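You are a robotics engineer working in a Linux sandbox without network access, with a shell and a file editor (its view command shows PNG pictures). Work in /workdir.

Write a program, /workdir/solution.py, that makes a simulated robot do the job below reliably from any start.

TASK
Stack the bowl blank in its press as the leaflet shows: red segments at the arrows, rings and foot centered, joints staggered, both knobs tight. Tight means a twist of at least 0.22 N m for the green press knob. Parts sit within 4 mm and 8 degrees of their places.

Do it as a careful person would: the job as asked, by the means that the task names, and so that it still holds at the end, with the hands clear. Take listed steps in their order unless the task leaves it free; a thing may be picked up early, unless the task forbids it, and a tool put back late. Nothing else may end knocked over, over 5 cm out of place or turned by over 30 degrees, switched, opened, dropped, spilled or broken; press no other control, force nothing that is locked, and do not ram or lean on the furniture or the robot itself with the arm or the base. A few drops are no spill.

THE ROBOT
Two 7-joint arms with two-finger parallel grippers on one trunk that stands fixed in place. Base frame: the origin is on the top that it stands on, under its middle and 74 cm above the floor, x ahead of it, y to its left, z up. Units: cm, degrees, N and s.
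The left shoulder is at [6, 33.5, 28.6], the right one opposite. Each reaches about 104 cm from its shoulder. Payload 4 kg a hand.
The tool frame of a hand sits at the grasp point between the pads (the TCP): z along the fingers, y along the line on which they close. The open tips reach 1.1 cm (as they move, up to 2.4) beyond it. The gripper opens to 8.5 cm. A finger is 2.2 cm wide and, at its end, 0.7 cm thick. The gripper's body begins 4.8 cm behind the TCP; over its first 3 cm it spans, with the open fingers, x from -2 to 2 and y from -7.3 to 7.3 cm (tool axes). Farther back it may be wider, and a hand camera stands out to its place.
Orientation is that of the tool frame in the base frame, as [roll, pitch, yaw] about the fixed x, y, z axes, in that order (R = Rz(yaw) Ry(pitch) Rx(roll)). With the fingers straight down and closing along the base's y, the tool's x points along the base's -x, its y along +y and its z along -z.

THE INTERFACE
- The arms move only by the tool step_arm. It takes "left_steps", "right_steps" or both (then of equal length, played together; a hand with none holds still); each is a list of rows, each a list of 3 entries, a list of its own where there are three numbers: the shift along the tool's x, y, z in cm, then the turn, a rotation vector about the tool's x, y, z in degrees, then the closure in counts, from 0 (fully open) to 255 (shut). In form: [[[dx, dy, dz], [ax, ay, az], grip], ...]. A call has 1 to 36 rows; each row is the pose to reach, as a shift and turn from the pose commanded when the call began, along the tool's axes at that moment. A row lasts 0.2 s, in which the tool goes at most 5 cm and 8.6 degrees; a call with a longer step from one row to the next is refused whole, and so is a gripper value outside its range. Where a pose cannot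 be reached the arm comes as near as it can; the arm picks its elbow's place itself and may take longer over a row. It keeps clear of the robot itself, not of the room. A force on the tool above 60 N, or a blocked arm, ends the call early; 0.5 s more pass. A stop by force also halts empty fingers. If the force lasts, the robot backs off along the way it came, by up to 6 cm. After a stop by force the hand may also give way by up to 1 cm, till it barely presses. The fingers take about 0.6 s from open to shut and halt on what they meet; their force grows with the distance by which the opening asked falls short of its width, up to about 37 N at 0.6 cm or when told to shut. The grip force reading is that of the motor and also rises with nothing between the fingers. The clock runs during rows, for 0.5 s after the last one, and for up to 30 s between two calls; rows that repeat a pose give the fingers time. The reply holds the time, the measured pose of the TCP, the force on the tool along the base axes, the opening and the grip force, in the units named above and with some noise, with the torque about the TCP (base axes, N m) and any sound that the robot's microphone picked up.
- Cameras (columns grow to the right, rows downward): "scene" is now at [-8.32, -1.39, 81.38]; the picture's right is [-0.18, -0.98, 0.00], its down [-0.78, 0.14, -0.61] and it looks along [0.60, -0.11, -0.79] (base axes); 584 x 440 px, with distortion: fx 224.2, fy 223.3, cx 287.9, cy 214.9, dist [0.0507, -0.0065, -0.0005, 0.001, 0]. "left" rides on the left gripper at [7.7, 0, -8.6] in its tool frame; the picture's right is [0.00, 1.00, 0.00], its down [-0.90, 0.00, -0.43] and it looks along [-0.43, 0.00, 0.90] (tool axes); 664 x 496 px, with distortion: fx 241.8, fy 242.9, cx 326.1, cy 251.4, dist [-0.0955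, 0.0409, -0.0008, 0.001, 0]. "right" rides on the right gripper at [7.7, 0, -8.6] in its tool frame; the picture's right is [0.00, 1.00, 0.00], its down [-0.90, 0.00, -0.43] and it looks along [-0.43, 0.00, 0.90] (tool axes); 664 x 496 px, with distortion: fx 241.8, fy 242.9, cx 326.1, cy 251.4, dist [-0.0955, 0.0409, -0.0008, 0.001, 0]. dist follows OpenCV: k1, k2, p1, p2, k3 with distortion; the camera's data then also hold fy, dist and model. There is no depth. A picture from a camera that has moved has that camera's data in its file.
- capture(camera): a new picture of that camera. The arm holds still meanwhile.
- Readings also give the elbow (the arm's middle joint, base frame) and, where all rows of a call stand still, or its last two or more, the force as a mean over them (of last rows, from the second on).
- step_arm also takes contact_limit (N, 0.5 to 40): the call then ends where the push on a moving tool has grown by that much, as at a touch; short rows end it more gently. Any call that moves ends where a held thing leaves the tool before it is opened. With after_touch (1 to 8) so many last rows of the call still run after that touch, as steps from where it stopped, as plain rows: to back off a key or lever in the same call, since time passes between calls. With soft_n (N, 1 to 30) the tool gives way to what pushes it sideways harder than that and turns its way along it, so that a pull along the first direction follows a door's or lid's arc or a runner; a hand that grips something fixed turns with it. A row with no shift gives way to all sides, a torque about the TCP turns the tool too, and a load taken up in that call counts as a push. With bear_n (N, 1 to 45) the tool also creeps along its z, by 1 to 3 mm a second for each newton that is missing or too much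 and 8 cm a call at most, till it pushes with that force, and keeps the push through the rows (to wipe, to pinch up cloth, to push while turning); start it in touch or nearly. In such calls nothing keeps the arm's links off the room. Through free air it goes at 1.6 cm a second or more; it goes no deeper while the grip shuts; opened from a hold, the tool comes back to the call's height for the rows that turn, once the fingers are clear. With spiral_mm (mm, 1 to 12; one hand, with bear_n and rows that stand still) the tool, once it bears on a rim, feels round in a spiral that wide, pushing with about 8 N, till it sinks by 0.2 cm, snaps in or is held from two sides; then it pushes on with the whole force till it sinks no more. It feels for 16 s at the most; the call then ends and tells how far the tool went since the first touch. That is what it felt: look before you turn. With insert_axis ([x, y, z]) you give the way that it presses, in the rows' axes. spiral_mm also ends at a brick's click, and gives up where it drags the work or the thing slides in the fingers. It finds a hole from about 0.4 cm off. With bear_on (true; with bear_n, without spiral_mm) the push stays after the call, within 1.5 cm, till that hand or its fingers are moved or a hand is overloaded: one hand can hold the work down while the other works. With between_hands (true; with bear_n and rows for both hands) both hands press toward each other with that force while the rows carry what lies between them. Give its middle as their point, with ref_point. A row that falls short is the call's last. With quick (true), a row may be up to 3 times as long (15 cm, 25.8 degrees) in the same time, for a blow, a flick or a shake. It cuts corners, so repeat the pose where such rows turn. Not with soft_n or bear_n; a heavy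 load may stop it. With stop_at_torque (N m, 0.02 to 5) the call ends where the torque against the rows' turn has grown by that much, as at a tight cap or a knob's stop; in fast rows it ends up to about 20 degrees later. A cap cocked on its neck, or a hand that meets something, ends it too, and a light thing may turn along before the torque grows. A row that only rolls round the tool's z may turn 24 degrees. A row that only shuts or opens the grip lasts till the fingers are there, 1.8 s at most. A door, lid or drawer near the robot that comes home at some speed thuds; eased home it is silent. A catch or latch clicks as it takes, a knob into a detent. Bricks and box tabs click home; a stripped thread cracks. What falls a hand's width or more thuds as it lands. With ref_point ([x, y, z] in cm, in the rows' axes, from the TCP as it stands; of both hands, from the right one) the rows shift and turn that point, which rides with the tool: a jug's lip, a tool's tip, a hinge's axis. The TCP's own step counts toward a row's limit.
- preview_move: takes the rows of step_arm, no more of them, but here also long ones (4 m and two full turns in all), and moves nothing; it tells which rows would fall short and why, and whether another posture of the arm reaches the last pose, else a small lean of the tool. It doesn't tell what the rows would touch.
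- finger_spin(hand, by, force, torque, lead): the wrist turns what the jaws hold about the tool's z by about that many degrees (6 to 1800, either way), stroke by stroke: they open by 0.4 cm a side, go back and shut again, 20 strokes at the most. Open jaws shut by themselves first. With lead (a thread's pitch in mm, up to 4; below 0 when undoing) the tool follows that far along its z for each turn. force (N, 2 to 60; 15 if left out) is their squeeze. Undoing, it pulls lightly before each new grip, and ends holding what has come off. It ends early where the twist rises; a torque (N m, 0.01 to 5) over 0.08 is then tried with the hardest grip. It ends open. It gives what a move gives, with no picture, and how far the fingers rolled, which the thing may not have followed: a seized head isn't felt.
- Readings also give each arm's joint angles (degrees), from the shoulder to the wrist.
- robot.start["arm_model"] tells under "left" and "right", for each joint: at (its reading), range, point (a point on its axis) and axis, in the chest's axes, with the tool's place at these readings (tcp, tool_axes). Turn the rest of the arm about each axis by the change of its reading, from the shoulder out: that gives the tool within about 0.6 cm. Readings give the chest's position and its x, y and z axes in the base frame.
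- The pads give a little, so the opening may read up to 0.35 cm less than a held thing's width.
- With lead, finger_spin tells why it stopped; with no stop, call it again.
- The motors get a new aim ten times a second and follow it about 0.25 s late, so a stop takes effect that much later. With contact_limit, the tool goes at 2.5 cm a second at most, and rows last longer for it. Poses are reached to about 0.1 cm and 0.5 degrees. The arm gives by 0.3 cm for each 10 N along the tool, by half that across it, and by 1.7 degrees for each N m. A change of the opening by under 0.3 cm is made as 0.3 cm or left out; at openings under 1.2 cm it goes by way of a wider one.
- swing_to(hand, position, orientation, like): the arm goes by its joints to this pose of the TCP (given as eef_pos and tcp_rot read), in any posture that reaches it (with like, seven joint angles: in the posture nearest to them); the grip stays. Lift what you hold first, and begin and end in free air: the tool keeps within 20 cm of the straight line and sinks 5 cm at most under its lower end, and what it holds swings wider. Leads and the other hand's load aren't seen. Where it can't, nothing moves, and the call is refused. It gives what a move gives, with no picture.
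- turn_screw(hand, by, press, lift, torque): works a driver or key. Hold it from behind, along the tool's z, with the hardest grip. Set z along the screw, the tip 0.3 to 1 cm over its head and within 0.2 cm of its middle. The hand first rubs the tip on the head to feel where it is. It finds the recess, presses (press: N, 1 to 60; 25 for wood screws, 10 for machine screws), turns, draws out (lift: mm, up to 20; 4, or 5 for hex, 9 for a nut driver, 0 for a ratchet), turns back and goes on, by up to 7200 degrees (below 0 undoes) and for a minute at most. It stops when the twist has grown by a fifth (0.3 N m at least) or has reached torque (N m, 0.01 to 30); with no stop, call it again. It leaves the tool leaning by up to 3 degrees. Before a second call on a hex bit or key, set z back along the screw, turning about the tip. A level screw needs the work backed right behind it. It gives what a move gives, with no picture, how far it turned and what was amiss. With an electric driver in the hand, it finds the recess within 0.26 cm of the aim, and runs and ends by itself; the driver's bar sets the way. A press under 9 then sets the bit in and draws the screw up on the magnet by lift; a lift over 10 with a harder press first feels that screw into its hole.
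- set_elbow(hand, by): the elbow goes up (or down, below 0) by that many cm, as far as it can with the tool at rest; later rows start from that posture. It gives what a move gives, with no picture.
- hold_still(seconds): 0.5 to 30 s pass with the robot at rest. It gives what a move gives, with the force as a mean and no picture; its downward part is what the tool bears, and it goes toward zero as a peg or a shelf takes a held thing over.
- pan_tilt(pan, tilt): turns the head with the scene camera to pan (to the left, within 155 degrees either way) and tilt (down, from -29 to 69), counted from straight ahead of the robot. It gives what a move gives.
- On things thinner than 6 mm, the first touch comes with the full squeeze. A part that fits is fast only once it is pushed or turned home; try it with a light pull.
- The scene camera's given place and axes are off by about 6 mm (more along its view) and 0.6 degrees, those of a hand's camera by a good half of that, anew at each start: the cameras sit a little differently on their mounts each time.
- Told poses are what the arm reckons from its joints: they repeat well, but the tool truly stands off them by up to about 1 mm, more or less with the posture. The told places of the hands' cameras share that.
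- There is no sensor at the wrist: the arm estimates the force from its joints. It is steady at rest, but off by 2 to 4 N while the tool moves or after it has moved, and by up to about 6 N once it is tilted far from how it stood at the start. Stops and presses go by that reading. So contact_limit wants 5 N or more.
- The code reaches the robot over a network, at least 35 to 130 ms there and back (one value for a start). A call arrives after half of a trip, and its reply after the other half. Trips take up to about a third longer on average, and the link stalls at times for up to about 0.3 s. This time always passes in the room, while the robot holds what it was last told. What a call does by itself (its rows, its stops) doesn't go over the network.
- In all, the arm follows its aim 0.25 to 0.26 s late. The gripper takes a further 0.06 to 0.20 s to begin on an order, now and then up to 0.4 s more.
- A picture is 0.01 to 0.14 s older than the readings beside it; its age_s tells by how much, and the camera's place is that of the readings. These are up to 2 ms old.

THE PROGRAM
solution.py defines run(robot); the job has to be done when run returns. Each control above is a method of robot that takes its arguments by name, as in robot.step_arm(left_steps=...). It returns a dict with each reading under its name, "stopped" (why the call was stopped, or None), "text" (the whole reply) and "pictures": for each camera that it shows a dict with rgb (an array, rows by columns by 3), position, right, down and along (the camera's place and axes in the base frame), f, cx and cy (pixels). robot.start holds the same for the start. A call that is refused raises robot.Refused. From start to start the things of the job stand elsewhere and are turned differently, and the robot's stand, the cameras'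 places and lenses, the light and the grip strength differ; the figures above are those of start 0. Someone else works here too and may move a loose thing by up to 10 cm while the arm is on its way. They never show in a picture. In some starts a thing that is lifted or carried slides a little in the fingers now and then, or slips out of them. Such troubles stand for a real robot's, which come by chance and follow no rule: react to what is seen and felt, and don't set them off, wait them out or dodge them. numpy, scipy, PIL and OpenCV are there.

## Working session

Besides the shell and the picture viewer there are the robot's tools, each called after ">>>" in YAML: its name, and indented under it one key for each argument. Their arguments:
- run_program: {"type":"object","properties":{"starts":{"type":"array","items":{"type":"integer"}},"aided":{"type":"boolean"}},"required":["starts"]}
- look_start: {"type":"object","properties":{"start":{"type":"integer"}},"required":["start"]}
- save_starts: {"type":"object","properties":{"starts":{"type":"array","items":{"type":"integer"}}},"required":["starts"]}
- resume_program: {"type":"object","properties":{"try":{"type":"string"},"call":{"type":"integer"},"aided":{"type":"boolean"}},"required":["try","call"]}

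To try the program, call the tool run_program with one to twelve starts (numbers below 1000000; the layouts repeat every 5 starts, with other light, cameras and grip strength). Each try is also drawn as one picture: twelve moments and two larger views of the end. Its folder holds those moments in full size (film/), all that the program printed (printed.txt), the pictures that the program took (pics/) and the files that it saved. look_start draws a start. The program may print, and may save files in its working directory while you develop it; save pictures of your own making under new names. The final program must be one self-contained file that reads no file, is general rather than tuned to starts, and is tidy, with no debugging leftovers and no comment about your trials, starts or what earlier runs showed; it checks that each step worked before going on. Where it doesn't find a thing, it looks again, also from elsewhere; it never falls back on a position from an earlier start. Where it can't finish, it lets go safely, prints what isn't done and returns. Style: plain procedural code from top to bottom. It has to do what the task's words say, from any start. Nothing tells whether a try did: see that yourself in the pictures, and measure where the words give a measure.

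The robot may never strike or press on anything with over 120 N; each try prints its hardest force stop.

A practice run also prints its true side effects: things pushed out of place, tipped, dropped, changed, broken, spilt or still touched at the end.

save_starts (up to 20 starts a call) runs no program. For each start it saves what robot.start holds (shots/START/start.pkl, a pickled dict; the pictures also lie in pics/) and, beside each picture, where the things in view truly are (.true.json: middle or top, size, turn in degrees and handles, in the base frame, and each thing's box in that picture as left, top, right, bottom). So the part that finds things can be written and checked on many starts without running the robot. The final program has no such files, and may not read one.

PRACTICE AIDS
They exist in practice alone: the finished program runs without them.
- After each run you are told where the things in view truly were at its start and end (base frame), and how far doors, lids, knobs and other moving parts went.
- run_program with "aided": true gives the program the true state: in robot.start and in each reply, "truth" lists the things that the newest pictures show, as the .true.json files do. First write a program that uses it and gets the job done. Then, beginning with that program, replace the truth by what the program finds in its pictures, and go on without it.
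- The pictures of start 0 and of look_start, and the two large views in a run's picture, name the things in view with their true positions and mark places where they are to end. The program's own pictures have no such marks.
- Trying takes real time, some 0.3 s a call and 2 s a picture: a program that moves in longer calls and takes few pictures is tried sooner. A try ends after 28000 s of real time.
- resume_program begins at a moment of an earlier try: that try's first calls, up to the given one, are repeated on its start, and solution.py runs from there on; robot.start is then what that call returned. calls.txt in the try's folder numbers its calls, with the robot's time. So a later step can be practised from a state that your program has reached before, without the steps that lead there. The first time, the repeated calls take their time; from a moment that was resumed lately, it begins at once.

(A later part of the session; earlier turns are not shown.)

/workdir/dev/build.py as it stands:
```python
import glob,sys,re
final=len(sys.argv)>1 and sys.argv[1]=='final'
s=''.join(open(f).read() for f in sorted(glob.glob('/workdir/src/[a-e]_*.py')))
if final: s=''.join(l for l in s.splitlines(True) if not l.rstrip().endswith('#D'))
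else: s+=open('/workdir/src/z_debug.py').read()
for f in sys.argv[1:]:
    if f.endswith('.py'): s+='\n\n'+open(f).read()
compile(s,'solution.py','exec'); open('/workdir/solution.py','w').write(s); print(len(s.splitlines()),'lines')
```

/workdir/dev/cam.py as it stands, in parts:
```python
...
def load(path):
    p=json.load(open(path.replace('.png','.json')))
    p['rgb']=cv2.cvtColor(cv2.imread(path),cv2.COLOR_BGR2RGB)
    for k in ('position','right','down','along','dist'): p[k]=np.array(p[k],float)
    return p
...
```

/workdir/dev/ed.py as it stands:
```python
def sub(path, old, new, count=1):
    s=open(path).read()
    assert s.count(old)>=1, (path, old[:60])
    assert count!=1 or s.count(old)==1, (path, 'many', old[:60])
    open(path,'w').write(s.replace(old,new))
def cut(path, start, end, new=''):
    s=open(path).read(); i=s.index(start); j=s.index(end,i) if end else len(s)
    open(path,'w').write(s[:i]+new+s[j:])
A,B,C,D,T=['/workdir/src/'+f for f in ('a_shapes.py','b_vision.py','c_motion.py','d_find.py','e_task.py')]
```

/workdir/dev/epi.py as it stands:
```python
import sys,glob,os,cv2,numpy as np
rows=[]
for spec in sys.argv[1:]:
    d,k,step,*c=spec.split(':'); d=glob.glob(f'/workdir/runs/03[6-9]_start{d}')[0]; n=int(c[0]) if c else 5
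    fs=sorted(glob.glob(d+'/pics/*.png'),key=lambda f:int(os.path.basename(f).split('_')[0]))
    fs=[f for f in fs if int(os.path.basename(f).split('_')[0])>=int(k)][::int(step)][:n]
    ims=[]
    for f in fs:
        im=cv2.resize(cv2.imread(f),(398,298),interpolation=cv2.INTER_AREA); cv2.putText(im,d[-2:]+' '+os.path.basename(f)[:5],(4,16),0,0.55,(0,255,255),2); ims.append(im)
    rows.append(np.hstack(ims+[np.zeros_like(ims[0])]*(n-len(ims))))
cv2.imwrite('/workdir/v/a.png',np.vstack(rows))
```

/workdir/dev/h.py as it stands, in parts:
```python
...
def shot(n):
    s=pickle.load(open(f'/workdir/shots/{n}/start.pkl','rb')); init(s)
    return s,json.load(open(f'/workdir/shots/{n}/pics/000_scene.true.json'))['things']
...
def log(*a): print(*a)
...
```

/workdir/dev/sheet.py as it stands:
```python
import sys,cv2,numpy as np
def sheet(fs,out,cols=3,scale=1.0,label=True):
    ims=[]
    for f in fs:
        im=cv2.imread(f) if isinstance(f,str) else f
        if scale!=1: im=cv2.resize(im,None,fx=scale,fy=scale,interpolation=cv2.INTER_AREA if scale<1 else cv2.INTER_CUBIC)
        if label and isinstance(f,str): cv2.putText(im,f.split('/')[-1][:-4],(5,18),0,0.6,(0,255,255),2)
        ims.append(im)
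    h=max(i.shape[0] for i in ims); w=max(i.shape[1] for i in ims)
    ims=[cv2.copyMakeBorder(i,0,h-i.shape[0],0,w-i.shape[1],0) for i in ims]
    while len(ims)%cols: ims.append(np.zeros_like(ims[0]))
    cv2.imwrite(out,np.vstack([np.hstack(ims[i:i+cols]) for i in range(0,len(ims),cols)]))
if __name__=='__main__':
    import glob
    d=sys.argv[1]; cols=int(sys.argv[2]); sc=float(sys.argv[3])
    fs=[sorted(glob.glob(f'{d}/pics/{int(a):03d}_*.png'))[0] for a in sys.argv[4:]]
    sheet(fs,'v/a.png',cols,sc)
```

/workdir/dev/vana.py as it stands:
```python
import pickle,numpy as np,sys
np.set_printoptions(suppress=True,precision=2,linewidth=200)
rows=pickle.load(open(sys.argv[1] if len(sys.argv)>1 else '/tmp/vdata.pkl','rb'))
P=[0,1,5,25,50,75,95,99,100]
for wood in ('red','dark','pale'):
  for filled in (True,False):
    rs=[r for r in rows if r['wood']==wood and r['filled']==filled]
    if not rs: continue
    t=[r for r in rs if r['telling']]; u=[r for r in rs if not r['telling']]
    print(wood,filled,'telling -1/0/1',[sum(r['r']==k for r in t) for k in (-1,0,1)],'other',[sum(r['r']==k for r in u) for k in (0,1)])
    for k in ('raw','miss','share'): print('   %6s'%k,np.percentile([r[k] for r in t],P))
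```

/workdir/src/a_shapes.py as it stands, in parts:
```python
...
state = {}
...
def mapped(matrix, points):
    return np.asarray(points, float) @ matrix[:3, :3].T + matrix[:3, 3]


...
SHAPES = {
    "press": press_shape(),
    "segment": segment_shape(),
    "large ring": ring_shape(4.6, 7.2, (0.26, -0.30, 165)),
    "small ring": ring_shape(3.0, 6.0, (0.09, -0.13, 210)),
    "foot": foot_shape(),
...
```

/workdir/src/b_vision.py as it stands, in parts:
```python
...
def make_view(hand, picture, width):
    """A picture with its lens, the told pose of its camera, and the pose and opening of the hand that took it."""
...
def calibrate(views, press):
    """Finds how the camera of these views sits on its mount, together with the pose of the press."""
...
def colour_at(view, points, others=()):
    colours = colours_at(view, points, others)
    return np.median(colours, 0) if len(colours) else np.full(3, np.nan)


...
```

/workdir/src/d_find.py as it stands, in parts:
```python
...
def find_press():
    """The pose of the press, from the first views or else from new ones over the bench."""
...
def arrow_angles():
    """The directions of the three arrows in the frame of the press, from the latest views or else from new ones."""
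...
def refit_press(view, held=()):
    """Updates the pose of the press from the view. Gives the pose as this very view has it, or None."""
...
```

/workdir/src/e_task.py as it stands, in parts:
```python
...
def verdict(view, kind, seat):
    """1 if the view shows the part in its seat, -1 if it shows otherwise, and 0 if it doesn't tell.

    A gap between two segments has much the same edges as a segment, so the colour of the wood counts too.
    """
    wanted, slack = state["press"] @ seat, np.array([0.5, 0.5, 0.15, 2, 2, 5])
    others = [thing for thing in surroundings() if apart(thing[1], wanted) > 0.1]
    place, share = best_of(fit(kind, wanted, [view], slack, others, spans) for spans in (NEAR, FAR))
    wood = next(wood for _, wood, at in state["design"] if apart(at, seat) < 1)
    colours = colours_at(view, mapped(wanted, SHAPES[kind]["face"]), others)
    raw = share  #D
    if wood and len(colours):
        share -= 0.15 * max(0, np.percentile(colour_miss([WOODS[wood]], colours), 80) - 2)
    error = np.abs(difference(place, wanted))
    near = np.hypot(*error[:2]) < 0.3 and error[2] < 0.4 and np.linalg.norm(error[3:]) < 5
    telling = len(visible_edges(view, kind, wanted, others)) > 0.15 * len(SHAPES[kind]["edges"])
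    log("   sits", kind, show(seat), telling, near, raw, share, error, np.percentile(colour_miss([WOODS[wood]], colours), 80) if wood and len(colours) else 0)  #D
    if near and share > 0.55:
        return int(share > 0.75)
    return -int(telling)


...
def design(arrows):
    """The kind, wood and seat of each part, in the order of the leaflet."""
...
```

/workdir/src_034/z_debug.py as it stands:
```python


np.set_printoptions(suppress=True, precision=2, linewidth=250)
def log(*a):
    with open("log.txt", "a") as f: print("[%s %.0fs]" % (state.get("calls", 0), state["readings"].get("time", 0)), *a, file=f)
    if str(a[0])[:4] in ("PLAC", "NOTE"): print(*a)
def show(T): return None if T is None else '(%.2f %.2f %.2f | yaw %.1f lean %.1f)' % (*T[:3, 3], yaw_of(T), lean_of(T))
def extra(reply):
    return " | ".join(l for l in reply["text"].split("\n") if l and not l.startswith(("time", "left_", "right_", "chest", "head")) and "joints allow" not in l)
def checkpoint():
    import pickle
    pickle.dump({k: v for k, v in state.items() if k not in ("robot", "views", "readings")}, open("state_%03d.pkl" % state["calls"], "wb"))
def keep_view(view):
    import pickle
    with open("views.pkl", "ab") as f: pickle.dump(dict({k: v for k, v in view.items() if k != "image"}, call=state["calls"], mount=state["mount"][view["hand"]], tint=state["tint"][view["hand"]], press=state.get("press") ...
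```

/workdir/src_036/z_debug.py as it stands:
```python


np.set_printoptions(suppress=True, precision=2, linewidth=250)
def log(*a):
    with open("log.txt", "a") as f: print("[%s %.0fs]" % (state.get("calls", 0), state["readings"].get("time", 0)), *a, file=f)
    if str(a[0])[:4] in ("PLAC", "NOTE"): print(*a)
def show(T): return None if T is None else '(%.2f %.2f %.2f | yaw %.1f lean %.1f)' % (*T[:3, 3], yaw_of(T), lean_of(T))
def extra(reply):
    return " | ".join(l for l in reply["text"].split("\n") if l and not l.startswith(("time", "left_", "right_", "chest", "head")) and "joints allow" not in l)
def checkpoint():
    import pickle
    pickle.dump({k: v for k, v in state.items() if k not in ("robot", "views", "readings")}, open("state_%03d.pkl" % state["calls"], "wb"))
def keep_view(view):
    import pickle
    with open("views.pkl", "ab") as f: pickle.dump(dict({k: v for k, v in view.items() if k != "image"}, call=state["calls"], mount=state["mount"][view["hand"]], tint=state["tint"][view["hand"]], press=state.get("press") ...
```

```bash
cd /workdir/dev; cat > vfinal.py <<'EOF'
from h import *
import h
from multiprocessing import Pool
out=[]
h.log=lambda *a:out.append(a); h.show=show
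PRESS={0:(41.1,3.7),1:(40.8,3.5),2:(43.6,1.6),3:(42.7,3.2),4:(42.7,3.6)}
def work(d):
    n=int(d.split('start')[1]); s,things=shot(n%5); rows=[]
    fs=sorted(glob.glob(d+'/pics/*.png'),key=lambda f:int(os.path.basename(f).split('_')[0]))
    first=[f for f in fs if '000_' in f and 'scene' not in f]; fs=fs[3:]
    VV=lambda f,w: make_view(f.split('_')[-1][:-4],load(f),w)
    state.update(views=[VV(f,8.5) for f in first],loose=[],stack=[])
    press=find_press()
    for hand in ('left','right'):
        vs=[VV(f,8.5) for f in fs[:8] if hand in os.path.basename(f)]
        press,share=calibrate(vs,press)
        red, blue, green = SHAPES["press"]["colours"][0]
        colours = [colour_at(view, mapped(press, SHAPES["press"]["face"])) for view in vs]
        state["press"], state["tint"][hand] = press, np.nanmedian(colours, 0) - (red, blue, np.log(green + 4))
    state['views']=vs; state['design']=design(arrow_angles()); des=state['design'][:12]
    tcp=[VV(f,3.2)['tool'][:3,3] for f in fs]
    c=press[:2,3]; L=''.join('s' if t[2]>19.5 and not 10.5<np.linalg.norm(t[:2]-c)<12.5 else 'h' if np.linalg.norm(t[:2]-c)<12.8 else 'P' for t in tcp)
    have=[]
    for k in range(3,len(L)-1):
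        if len(have)==12 and L[k]=='P': break
        placed=L[k-2:k+1]=='hhh' and L[k+1]!='h' and 'P' in L[k-5:k]
        if placed:
            i=int(np.argmin([np.linalg.norm((press@seat)[:2,3]-tcp[k][:2]) for _,_,seat in des]))
            if i not in have: have.append(i)
        elif not (L[k]=='s' and have and np.linalg.norm(tcp[k][:2]-c)<8): continue
        state['stack']=[('segment',des[i][2]) for i in have]; v=VV(fs[k],3.2); refit_press(v)
        for i,(kind,wood,seat) in enumerate(des):
            r=verdict(v,kind,seat); a=out[-1]
            rows.append(dict(run=d[-11:],call=os.path.basename(fs[k]),i=i,wood=wood,filled=i in have,telling=a[3],near=a[4],raw=a[5],share=a[6],miss=a[8],r=r))
    return rows
if __name__=='__main__':
    runs=sorted(glob.glob('/workdir/runs/03[346]_*'))
    with Pool(2) as p: rows=sum(p.map(work,runs,1),[])
    pickle.dump(rows,open('/tmp/vfinal.pkl','wb')); print(len(rows),sum(r['filled'] for r in rows))
    for r in rows:
        if r['filled'] and r['r']<0: print(r['run'],r['call'],r['i'],r['wood'],r['near'],'%.2f %.2f %.2f'%(r['raw'],r['miss'],r['share']))
EOF
time python3 vfinal.py | head -40; python3 vana.py /tmp/vfinal.pkl
```

```text
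4536 2728
033_start40 417_left.png 2 red False 0.54 3.80 0.27
034_start45 147_left.png 1 red True 0.95 5.82 0.37
034_start45 153_left.png 2 red True 0.94 6.50 0.27
034_start45 160_left.png 0 red True 0.83 5.68 0.28
036_start47 219_right.png 1 red True 0.74 7.25 -0.05
036_start47 224_right.png 2 red True 0.73 7.99 -0.16
036_start47 232_right.png 0 red True 0.69 7.36 -0.11
036_start48 497_right.png 3 dark False 0.92 2.62 0.82
036_start48 539_left.png 3 dark True 0.58 2.85 0.46
036_start48 541_left.png 3 dark False 0.75 2.59 0.66
036_start48 546_left.png 3 dark True 0.59 2.60 0.50
036_start48 619_left.png 3 dark False 1.00 2.62 0.91
036_start48 684_left.png 3 dark False 1.00 2.73 0.89
036_start48 748_left.png 3 dark False 1.00 2.53 0.92
036_start48 817_right.png 3 dark False 0.89 2.67 0.79
036_start48 830_right.png 3 dark False 0.83 2.85 0.71
036_start50 186_left.png 2 red True 0.71 4.40 0.35
036_start50 193_left.png 0 red True 0.85 4.17 0.52
red True telling -1/0/1 [9, 3, 789] other [174, 100]
      raw [0.54 0.76 0.86 0.95 0.98 1.   1.   1.   1.  ]
     miss [0.23 0.29 0.37 0.57 0.77 1.07 2.12 3.8  7.99]
    share [-0.16  0.52  0.84  0.94  0.98  1.    1.    1.    1.  ]
red False telling -1/0/1 [39, 0, 0] other [20, 0]
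      raw [0.22 0.22 0.22 0.3  0.34 0.4  0.69 0.83 0.85]
     miss [3.71 3.71 3.82 3.98 4.2  4.37 4.6  4.61 4.62]
    share [-0.14 -0.13 -0.09 -0.04  0.02  0.05  0.4   0.57  0.59]
dark True telling -1/0/1 [9, 26, 640] other [144, 35]
      raw [0.58 0.67 0.76 0.89 0.94 0.98 1.   1.   1.  ]
     miss [0.23 0.27 0.36 0.54 0.78 1.14 2.1  2.65 2.86]
    share [0.46 0.66 0.76 0.88 0.94 0.98 1.   1.   1.  ]
dark False telling -1/0/1 [210, 30, 1] other [39, 0]
      raw [0.21 0.22 0.26 0.44 0.55 0.65 0.83 1.   1.  ]
     miss [0.91 1.36 2.32 2.63 2.82 2.96 3.19 3.38 5.1 ]
    share [0.04 0.1  0.14 0.32 0.43 0.55 0.71 0.87 0.93]
pale True telling -1/0/1 [0, 0, 507] other [162, 130]
      raw [0.81 0.94 1.   1.   1.   1.   1.   1.   1.  ]
     miss [0.18 0.29 0.39 0.59 0.83 1.17 1.94 2.43 3.16]
    share [0.81 0.91 0.97 1.   1.   1.   1.   1.   1.  ]
pale False telling -1/0/1 [802, 137, 58] other [432, 40]
      raw [0.23 0.29 0.39 0.59 0.74 0.88 1.   1.   1.  ]
     miss [ 0.64  1.98  2.43  4.02  5.97  7.12 10.52 18.49 28.86]
    share [-3.31 -2.01 -0.69 -0.19  0.15  0.53  0.78  0.88  0.98]
real	2m5.056s
user	3m54.755s
sys	0m3.029s
```

```bash
cd /workdir; sed -i 's/03\[6-9\]_start/03[346-9]_start/' dev/epi.py; python3 dev/epi.py 45:147:2:3 47:219:2:3 50:186:2:3
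```

```text
(no output)
```

View /workdir/v/a.png

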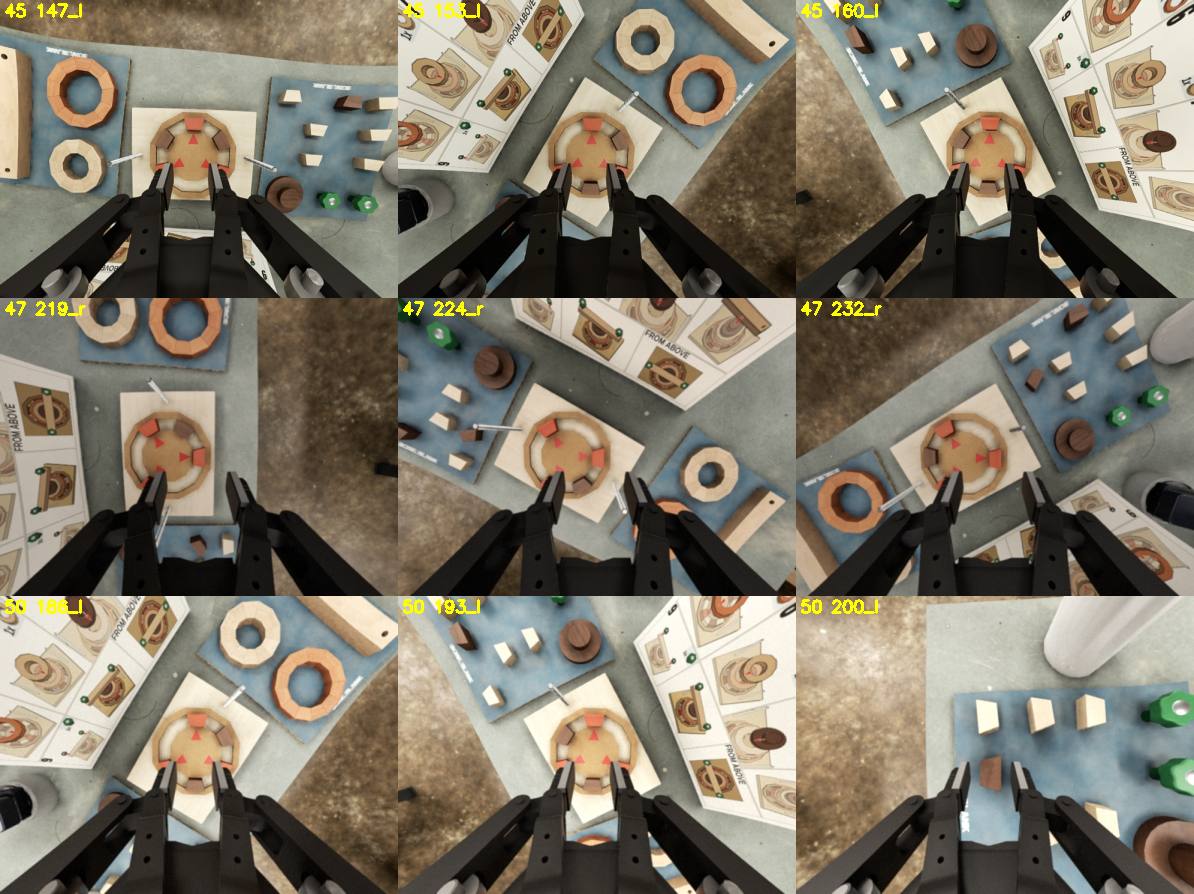

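```bash
cd /workdir; PYTHONPATH=dev python3 - <<'EOF'
from ed import *
sub(T,'''    if wood and len(colours):
''','''    if wood and len(colours) > 5:
''')
EOF
cd dev; python3 vfinal.py | head -40; python3 vana.py /tmp/vfinal.pkl | grep telling; python3 - <<'EOF'
import pickle,collections,numpy as np
rows=pickle.load(open('/tmp/vfinal.pkl','rb'))
for r in rows:
    if r['run'].endswith('48') and r['i']==3 and 280<=int(r['call'][:3])<=298: print(r['call'],r['r'],'%.2f %.2f'%(r['raw'],r['miss']))
EOF
```

```text
4536 2728
033_start40 417_left.png 2 red False 0.54 3.80 0.27
036_start47 219_right.png 1 red True 0.74 7.25 -0.05
036_start47 224_right.png 2 red True 0.73 7.99 -0.16
036_start47 232_right.png 0 red True 0.69 7.36 -0.11
036_start48 497_right.png 3 dark False 0.92 2.62 0.82
036_start48 539_left.png 3 dark True 0.58 2.85 0.46
036_start48 541_left.png 3 dark False 0.75 2.59 0.66
036_start48 546_left.png 3 dark True 0.59 2.60 0.50
036_start48 619_left.png 3 dark False 1.00 2.62 0.91
036_start48 684_left.png 3 dark False 1.00 2.73 0.89
036_start48 748_left.png 3 dark False 1.00 2.53 0.92
036_start48 817_right.png 3 dark False 0.89 2.67 0.79
036_start48 830_right.png 3 dark False 0.83 2.85 0.83
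red True telling -1/0/1 [4, 3, 794] other [173, 101]
red False telling -1/0/1 [39, 0, 0] other [20, 0]
dark True telling -1/0/1 [9, 26, 640] other [143, 36]
dark False telling -1/0/1 [204, 36, 1] other [39, 0]
pale True telling -1/0/1 [0, 0, 507] other [162, 130]
pale False telling -1/0/1 [774, 161, 62] other [426, 46]
280_left.png 1 0.87 1.84
283_left.png 1 0.76 0.83
285_left.png 0 0.18 2.99
290_left.png 0 0.60 1.49
292_left.png 1 0.78 1.57
296_left.png 1 0.83 1.29
298_left.png 0 0.71 0.58
```

```bash
cd /workdir; python3 dev/epi.py 48:481:1:4 48:591:1:4 48:663:1:4 48:727:1:4 48:791:1:4; sed -n '468,486p;570,590p' runs/036_start48/calls.txt | tr '\n' ';'
```

```text
468 1163.4 s preview_move;469 1165.2 s step_arm;470 1165.3 s capture;471 1166.3 s step_arm;472 1166.3 s capture;473 1170.3 s preview_move;474 1174.4 s step_arm;475 1174.5 s capture;476 1175.5 s step_arm;477 1175.5 s capture;478 1179.4 s preview_move;479 1181.1 s step_arm;480 1181.2 s capture;481 1182.2 s step_arm;482 1182.3 s capture;483 1185.0 s preview_move;484 1188.8 s step_arm;485 1188.8 s capture;486 1189.8 s step_arm;570 1470.0 s step_arm;571 1470.1 s capture;572 1471.1 s step_arm;573 1471.2 s capture;574 1473.8 s preview_move;575 1475.6 s step_arm;576 1475.7 s capture;577 1476.7 s step_arm;578 1476.8 s capture;579 1479.2 s preview_move;580 1481.0 s step_arm;581 1481.1 s capture;582 1482.2 s step_arm;583 1482.2 s capture;584 1485.1 s preview_move;585 1489.9 s step_arm;586 1490.0 s capture;587 1491.1 s step_arm;588 1491.2 s capture;589 1494.4 s preview_move;590 1497.2 s step_arm;
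```

View /workdir/v/a.png

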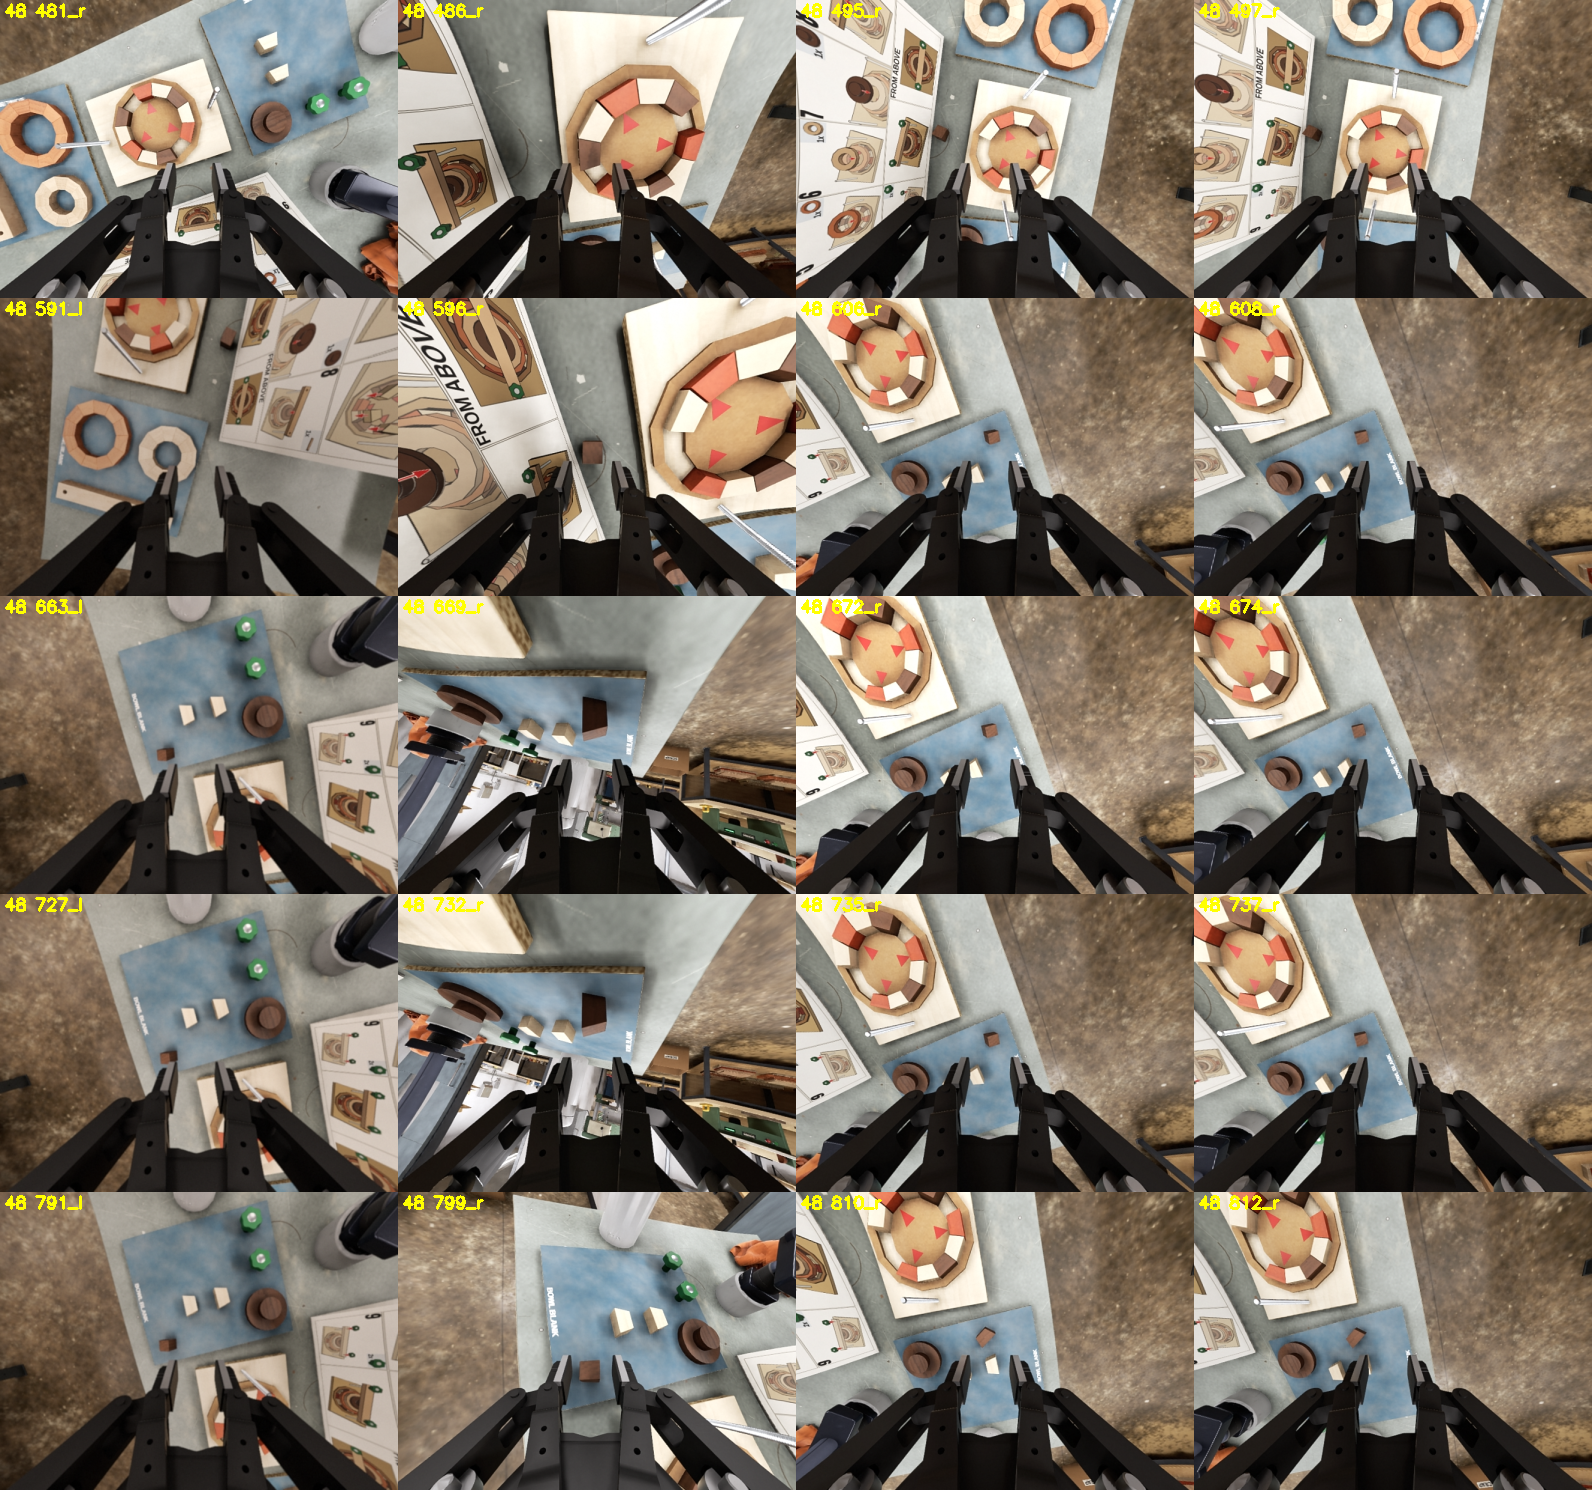

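```bash
cd /workdir; python3 dev/build.py final; python3 dev/lint.py; md5sum solution.py; cp solution.py solution_final_c.py; diff solution_final_b.py solution.py; python3 -c "import solution"
```

```text
1883 lines
unused top: ['run']
1883 lines; over 120: 0 max 120
362cb34b39251e3dfacae9e38d8968bb  solution.py
92c92
< WOODS = [(0.61, -0.28, 105), (0.27, -0.20, 100), (0.04, -0.08, 220)]
---
> WOODS = {"red": (0.61, -0.28, 105), "dark": (0.27, -0.20, 100), "pale": (0.04, -0.08, 220)}
149c149
<                 colours=WOODS, period=360, yaw_step=8, height=2.2, alike=turned(360))
---
>                 colours=list(WOODS.values()), period=360, yaw_step=8, height=2.2, alike=turned(360))
452,453c452,453
< def colour_at(view, points, others=()):
<     """The colour that the view shows at the points, freed of the camera's cast."""
---
> def colours_at(view, points, others=()):
>     """The colours that the view shows at the points in sight, freed of the camera's cast."""
456,458c456,458
<         return np.full(3, np.nan)
<     pixels = sample(cv2.blur(view["image"], (3, 3)), project(view, points)[None])[0]
<     return np.median(shade(pixels), 0) - state["tint"][view["hand"]]
---
>         return np.zeros((0, 3))
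>     return shade(sample(cv2.blur(view["image"], (3, 3)), project(view, points)[None])[0]) - state["tint"][view["hand"]]
> 
459a460,462
> def colour_at(view, points, others=()):
>     colours = colours_at(view, points, others)
>     return np.median(colours, 0) if len(colours) else np.full(3, np.nan)
461,462c464,466
< def colour_miss(kind, colour):
<     """How far a colour is from the nearest one of the kind, in steps of its usual spread. Glare bleaches it."""
---
> 
> def colour_miss(palette, colour):
>     """How far a colour is from the nearest one of the palette, in steps of its usual spread. Glare bleaches it."""
464c468
<     for red, blue, green in SHAPES[kind]["colours"]:
---
>     for red, blue, green in palette:
474c478
<     return 1 / (1 + (colour_miss(kind, shade(image) - state["tint"][view["hand"]]) / 3.5) ** 4)
---
>     return 1 / (1 + (colour_miss(SHAPES[kind]["colours"], shade(image) - state["tint"][view["hand"]]) / 3.5) ** 4)
1101c1105,1106
<     return np.median(colours, 0) if len(colours) and np.median(colour_miss(kind, colours)) < 5 else None
---
>     plausible = len(colours) and np.median(colour_miss(SHAPES[kind]["colours"], colours)) < 5
>     return np.median(colours, 0) if plausible else None
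1720a1726,1745
> def verdict(view, kind, seat):
>     """1 if the view shows the part in its seat, -1 if it shows otherwise, and 0 if it doesn't tell.
> 
>     A gap between two segments has much the same edges as a segment, so the colour of the wood counts too.
>     """
>     wanted, slack = state["press"] @ seat, np.array([0.5, 0.5, 0.15, 2, 2, 5])
>     others = [thing for thing in surroundings() if apart(thing[1], wanted) > 0.1]
>     place, share = best_of(fit(kind, wanted, [view], slack, others, spans) for spans in (NEAR, FAR))
>     wood = next(wood for _, wood, at in state["design"] if apart(at, seat) < 1)
>     colours = colours_at(view, mapped(wanted, SHAPES[kind]["face"]), others)
>     if wood and len(colours) > 5:
>         share -= 0.15 * max(0, np.percentile(colour_miss([WOODS[wood]], colours), 80) - 2)
>     error = np.abs(difference(place, wanted))
>     near = np.hypot(*error[:2]) < 0.3 and error[2] < 0.4 and np.linalg.norm(error[3:]) < 5
>     telling = len(visible_edges(view, kind, wanted, others)) > 0.15 * len(SHAPES[kind]["edges"])
>     if near and share > 0.55:
>         return int(share > 0.75)
>     return -int(telling)
> 
> 
1722d1746
<     """For each exposed part: 1 if the view shows it in its seat, else -1, or 0 if too little of it is in sight."""
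1724,1733c1748
<     result = []
<     for kind, seat in exposed():
<         wanted, slack = state["press"] @ seat, np.array([0.5, 0.5, 0.15, 2, 2, 5])
<         others = [thing for thing in surroundings() if apart(thing[1], wanted) > 0.1]
<         telling = len(visible_edges(view, kind, wanted, others)) > 0.15 * len(SHAPES[kind]["edges"])
<         place, share = best_of(fit(kind, wanted, [view], slack, others, spans) for spans in (NEAR, FAR))
<         error = np.abs(difference(place, wanted))
<         sits = share > 0.8 and np.hypot(*error[:2]) < 0.3 and error[2] < 0.4 and np.linalg.norm(error[3:]) < 5
<         result.append(1 if sits else -1 if telling else 0)
<     return np.array(result, int)
---
>     return np.array([verdict(view, kind, seat) for kind, seat in exposed()], int)
```

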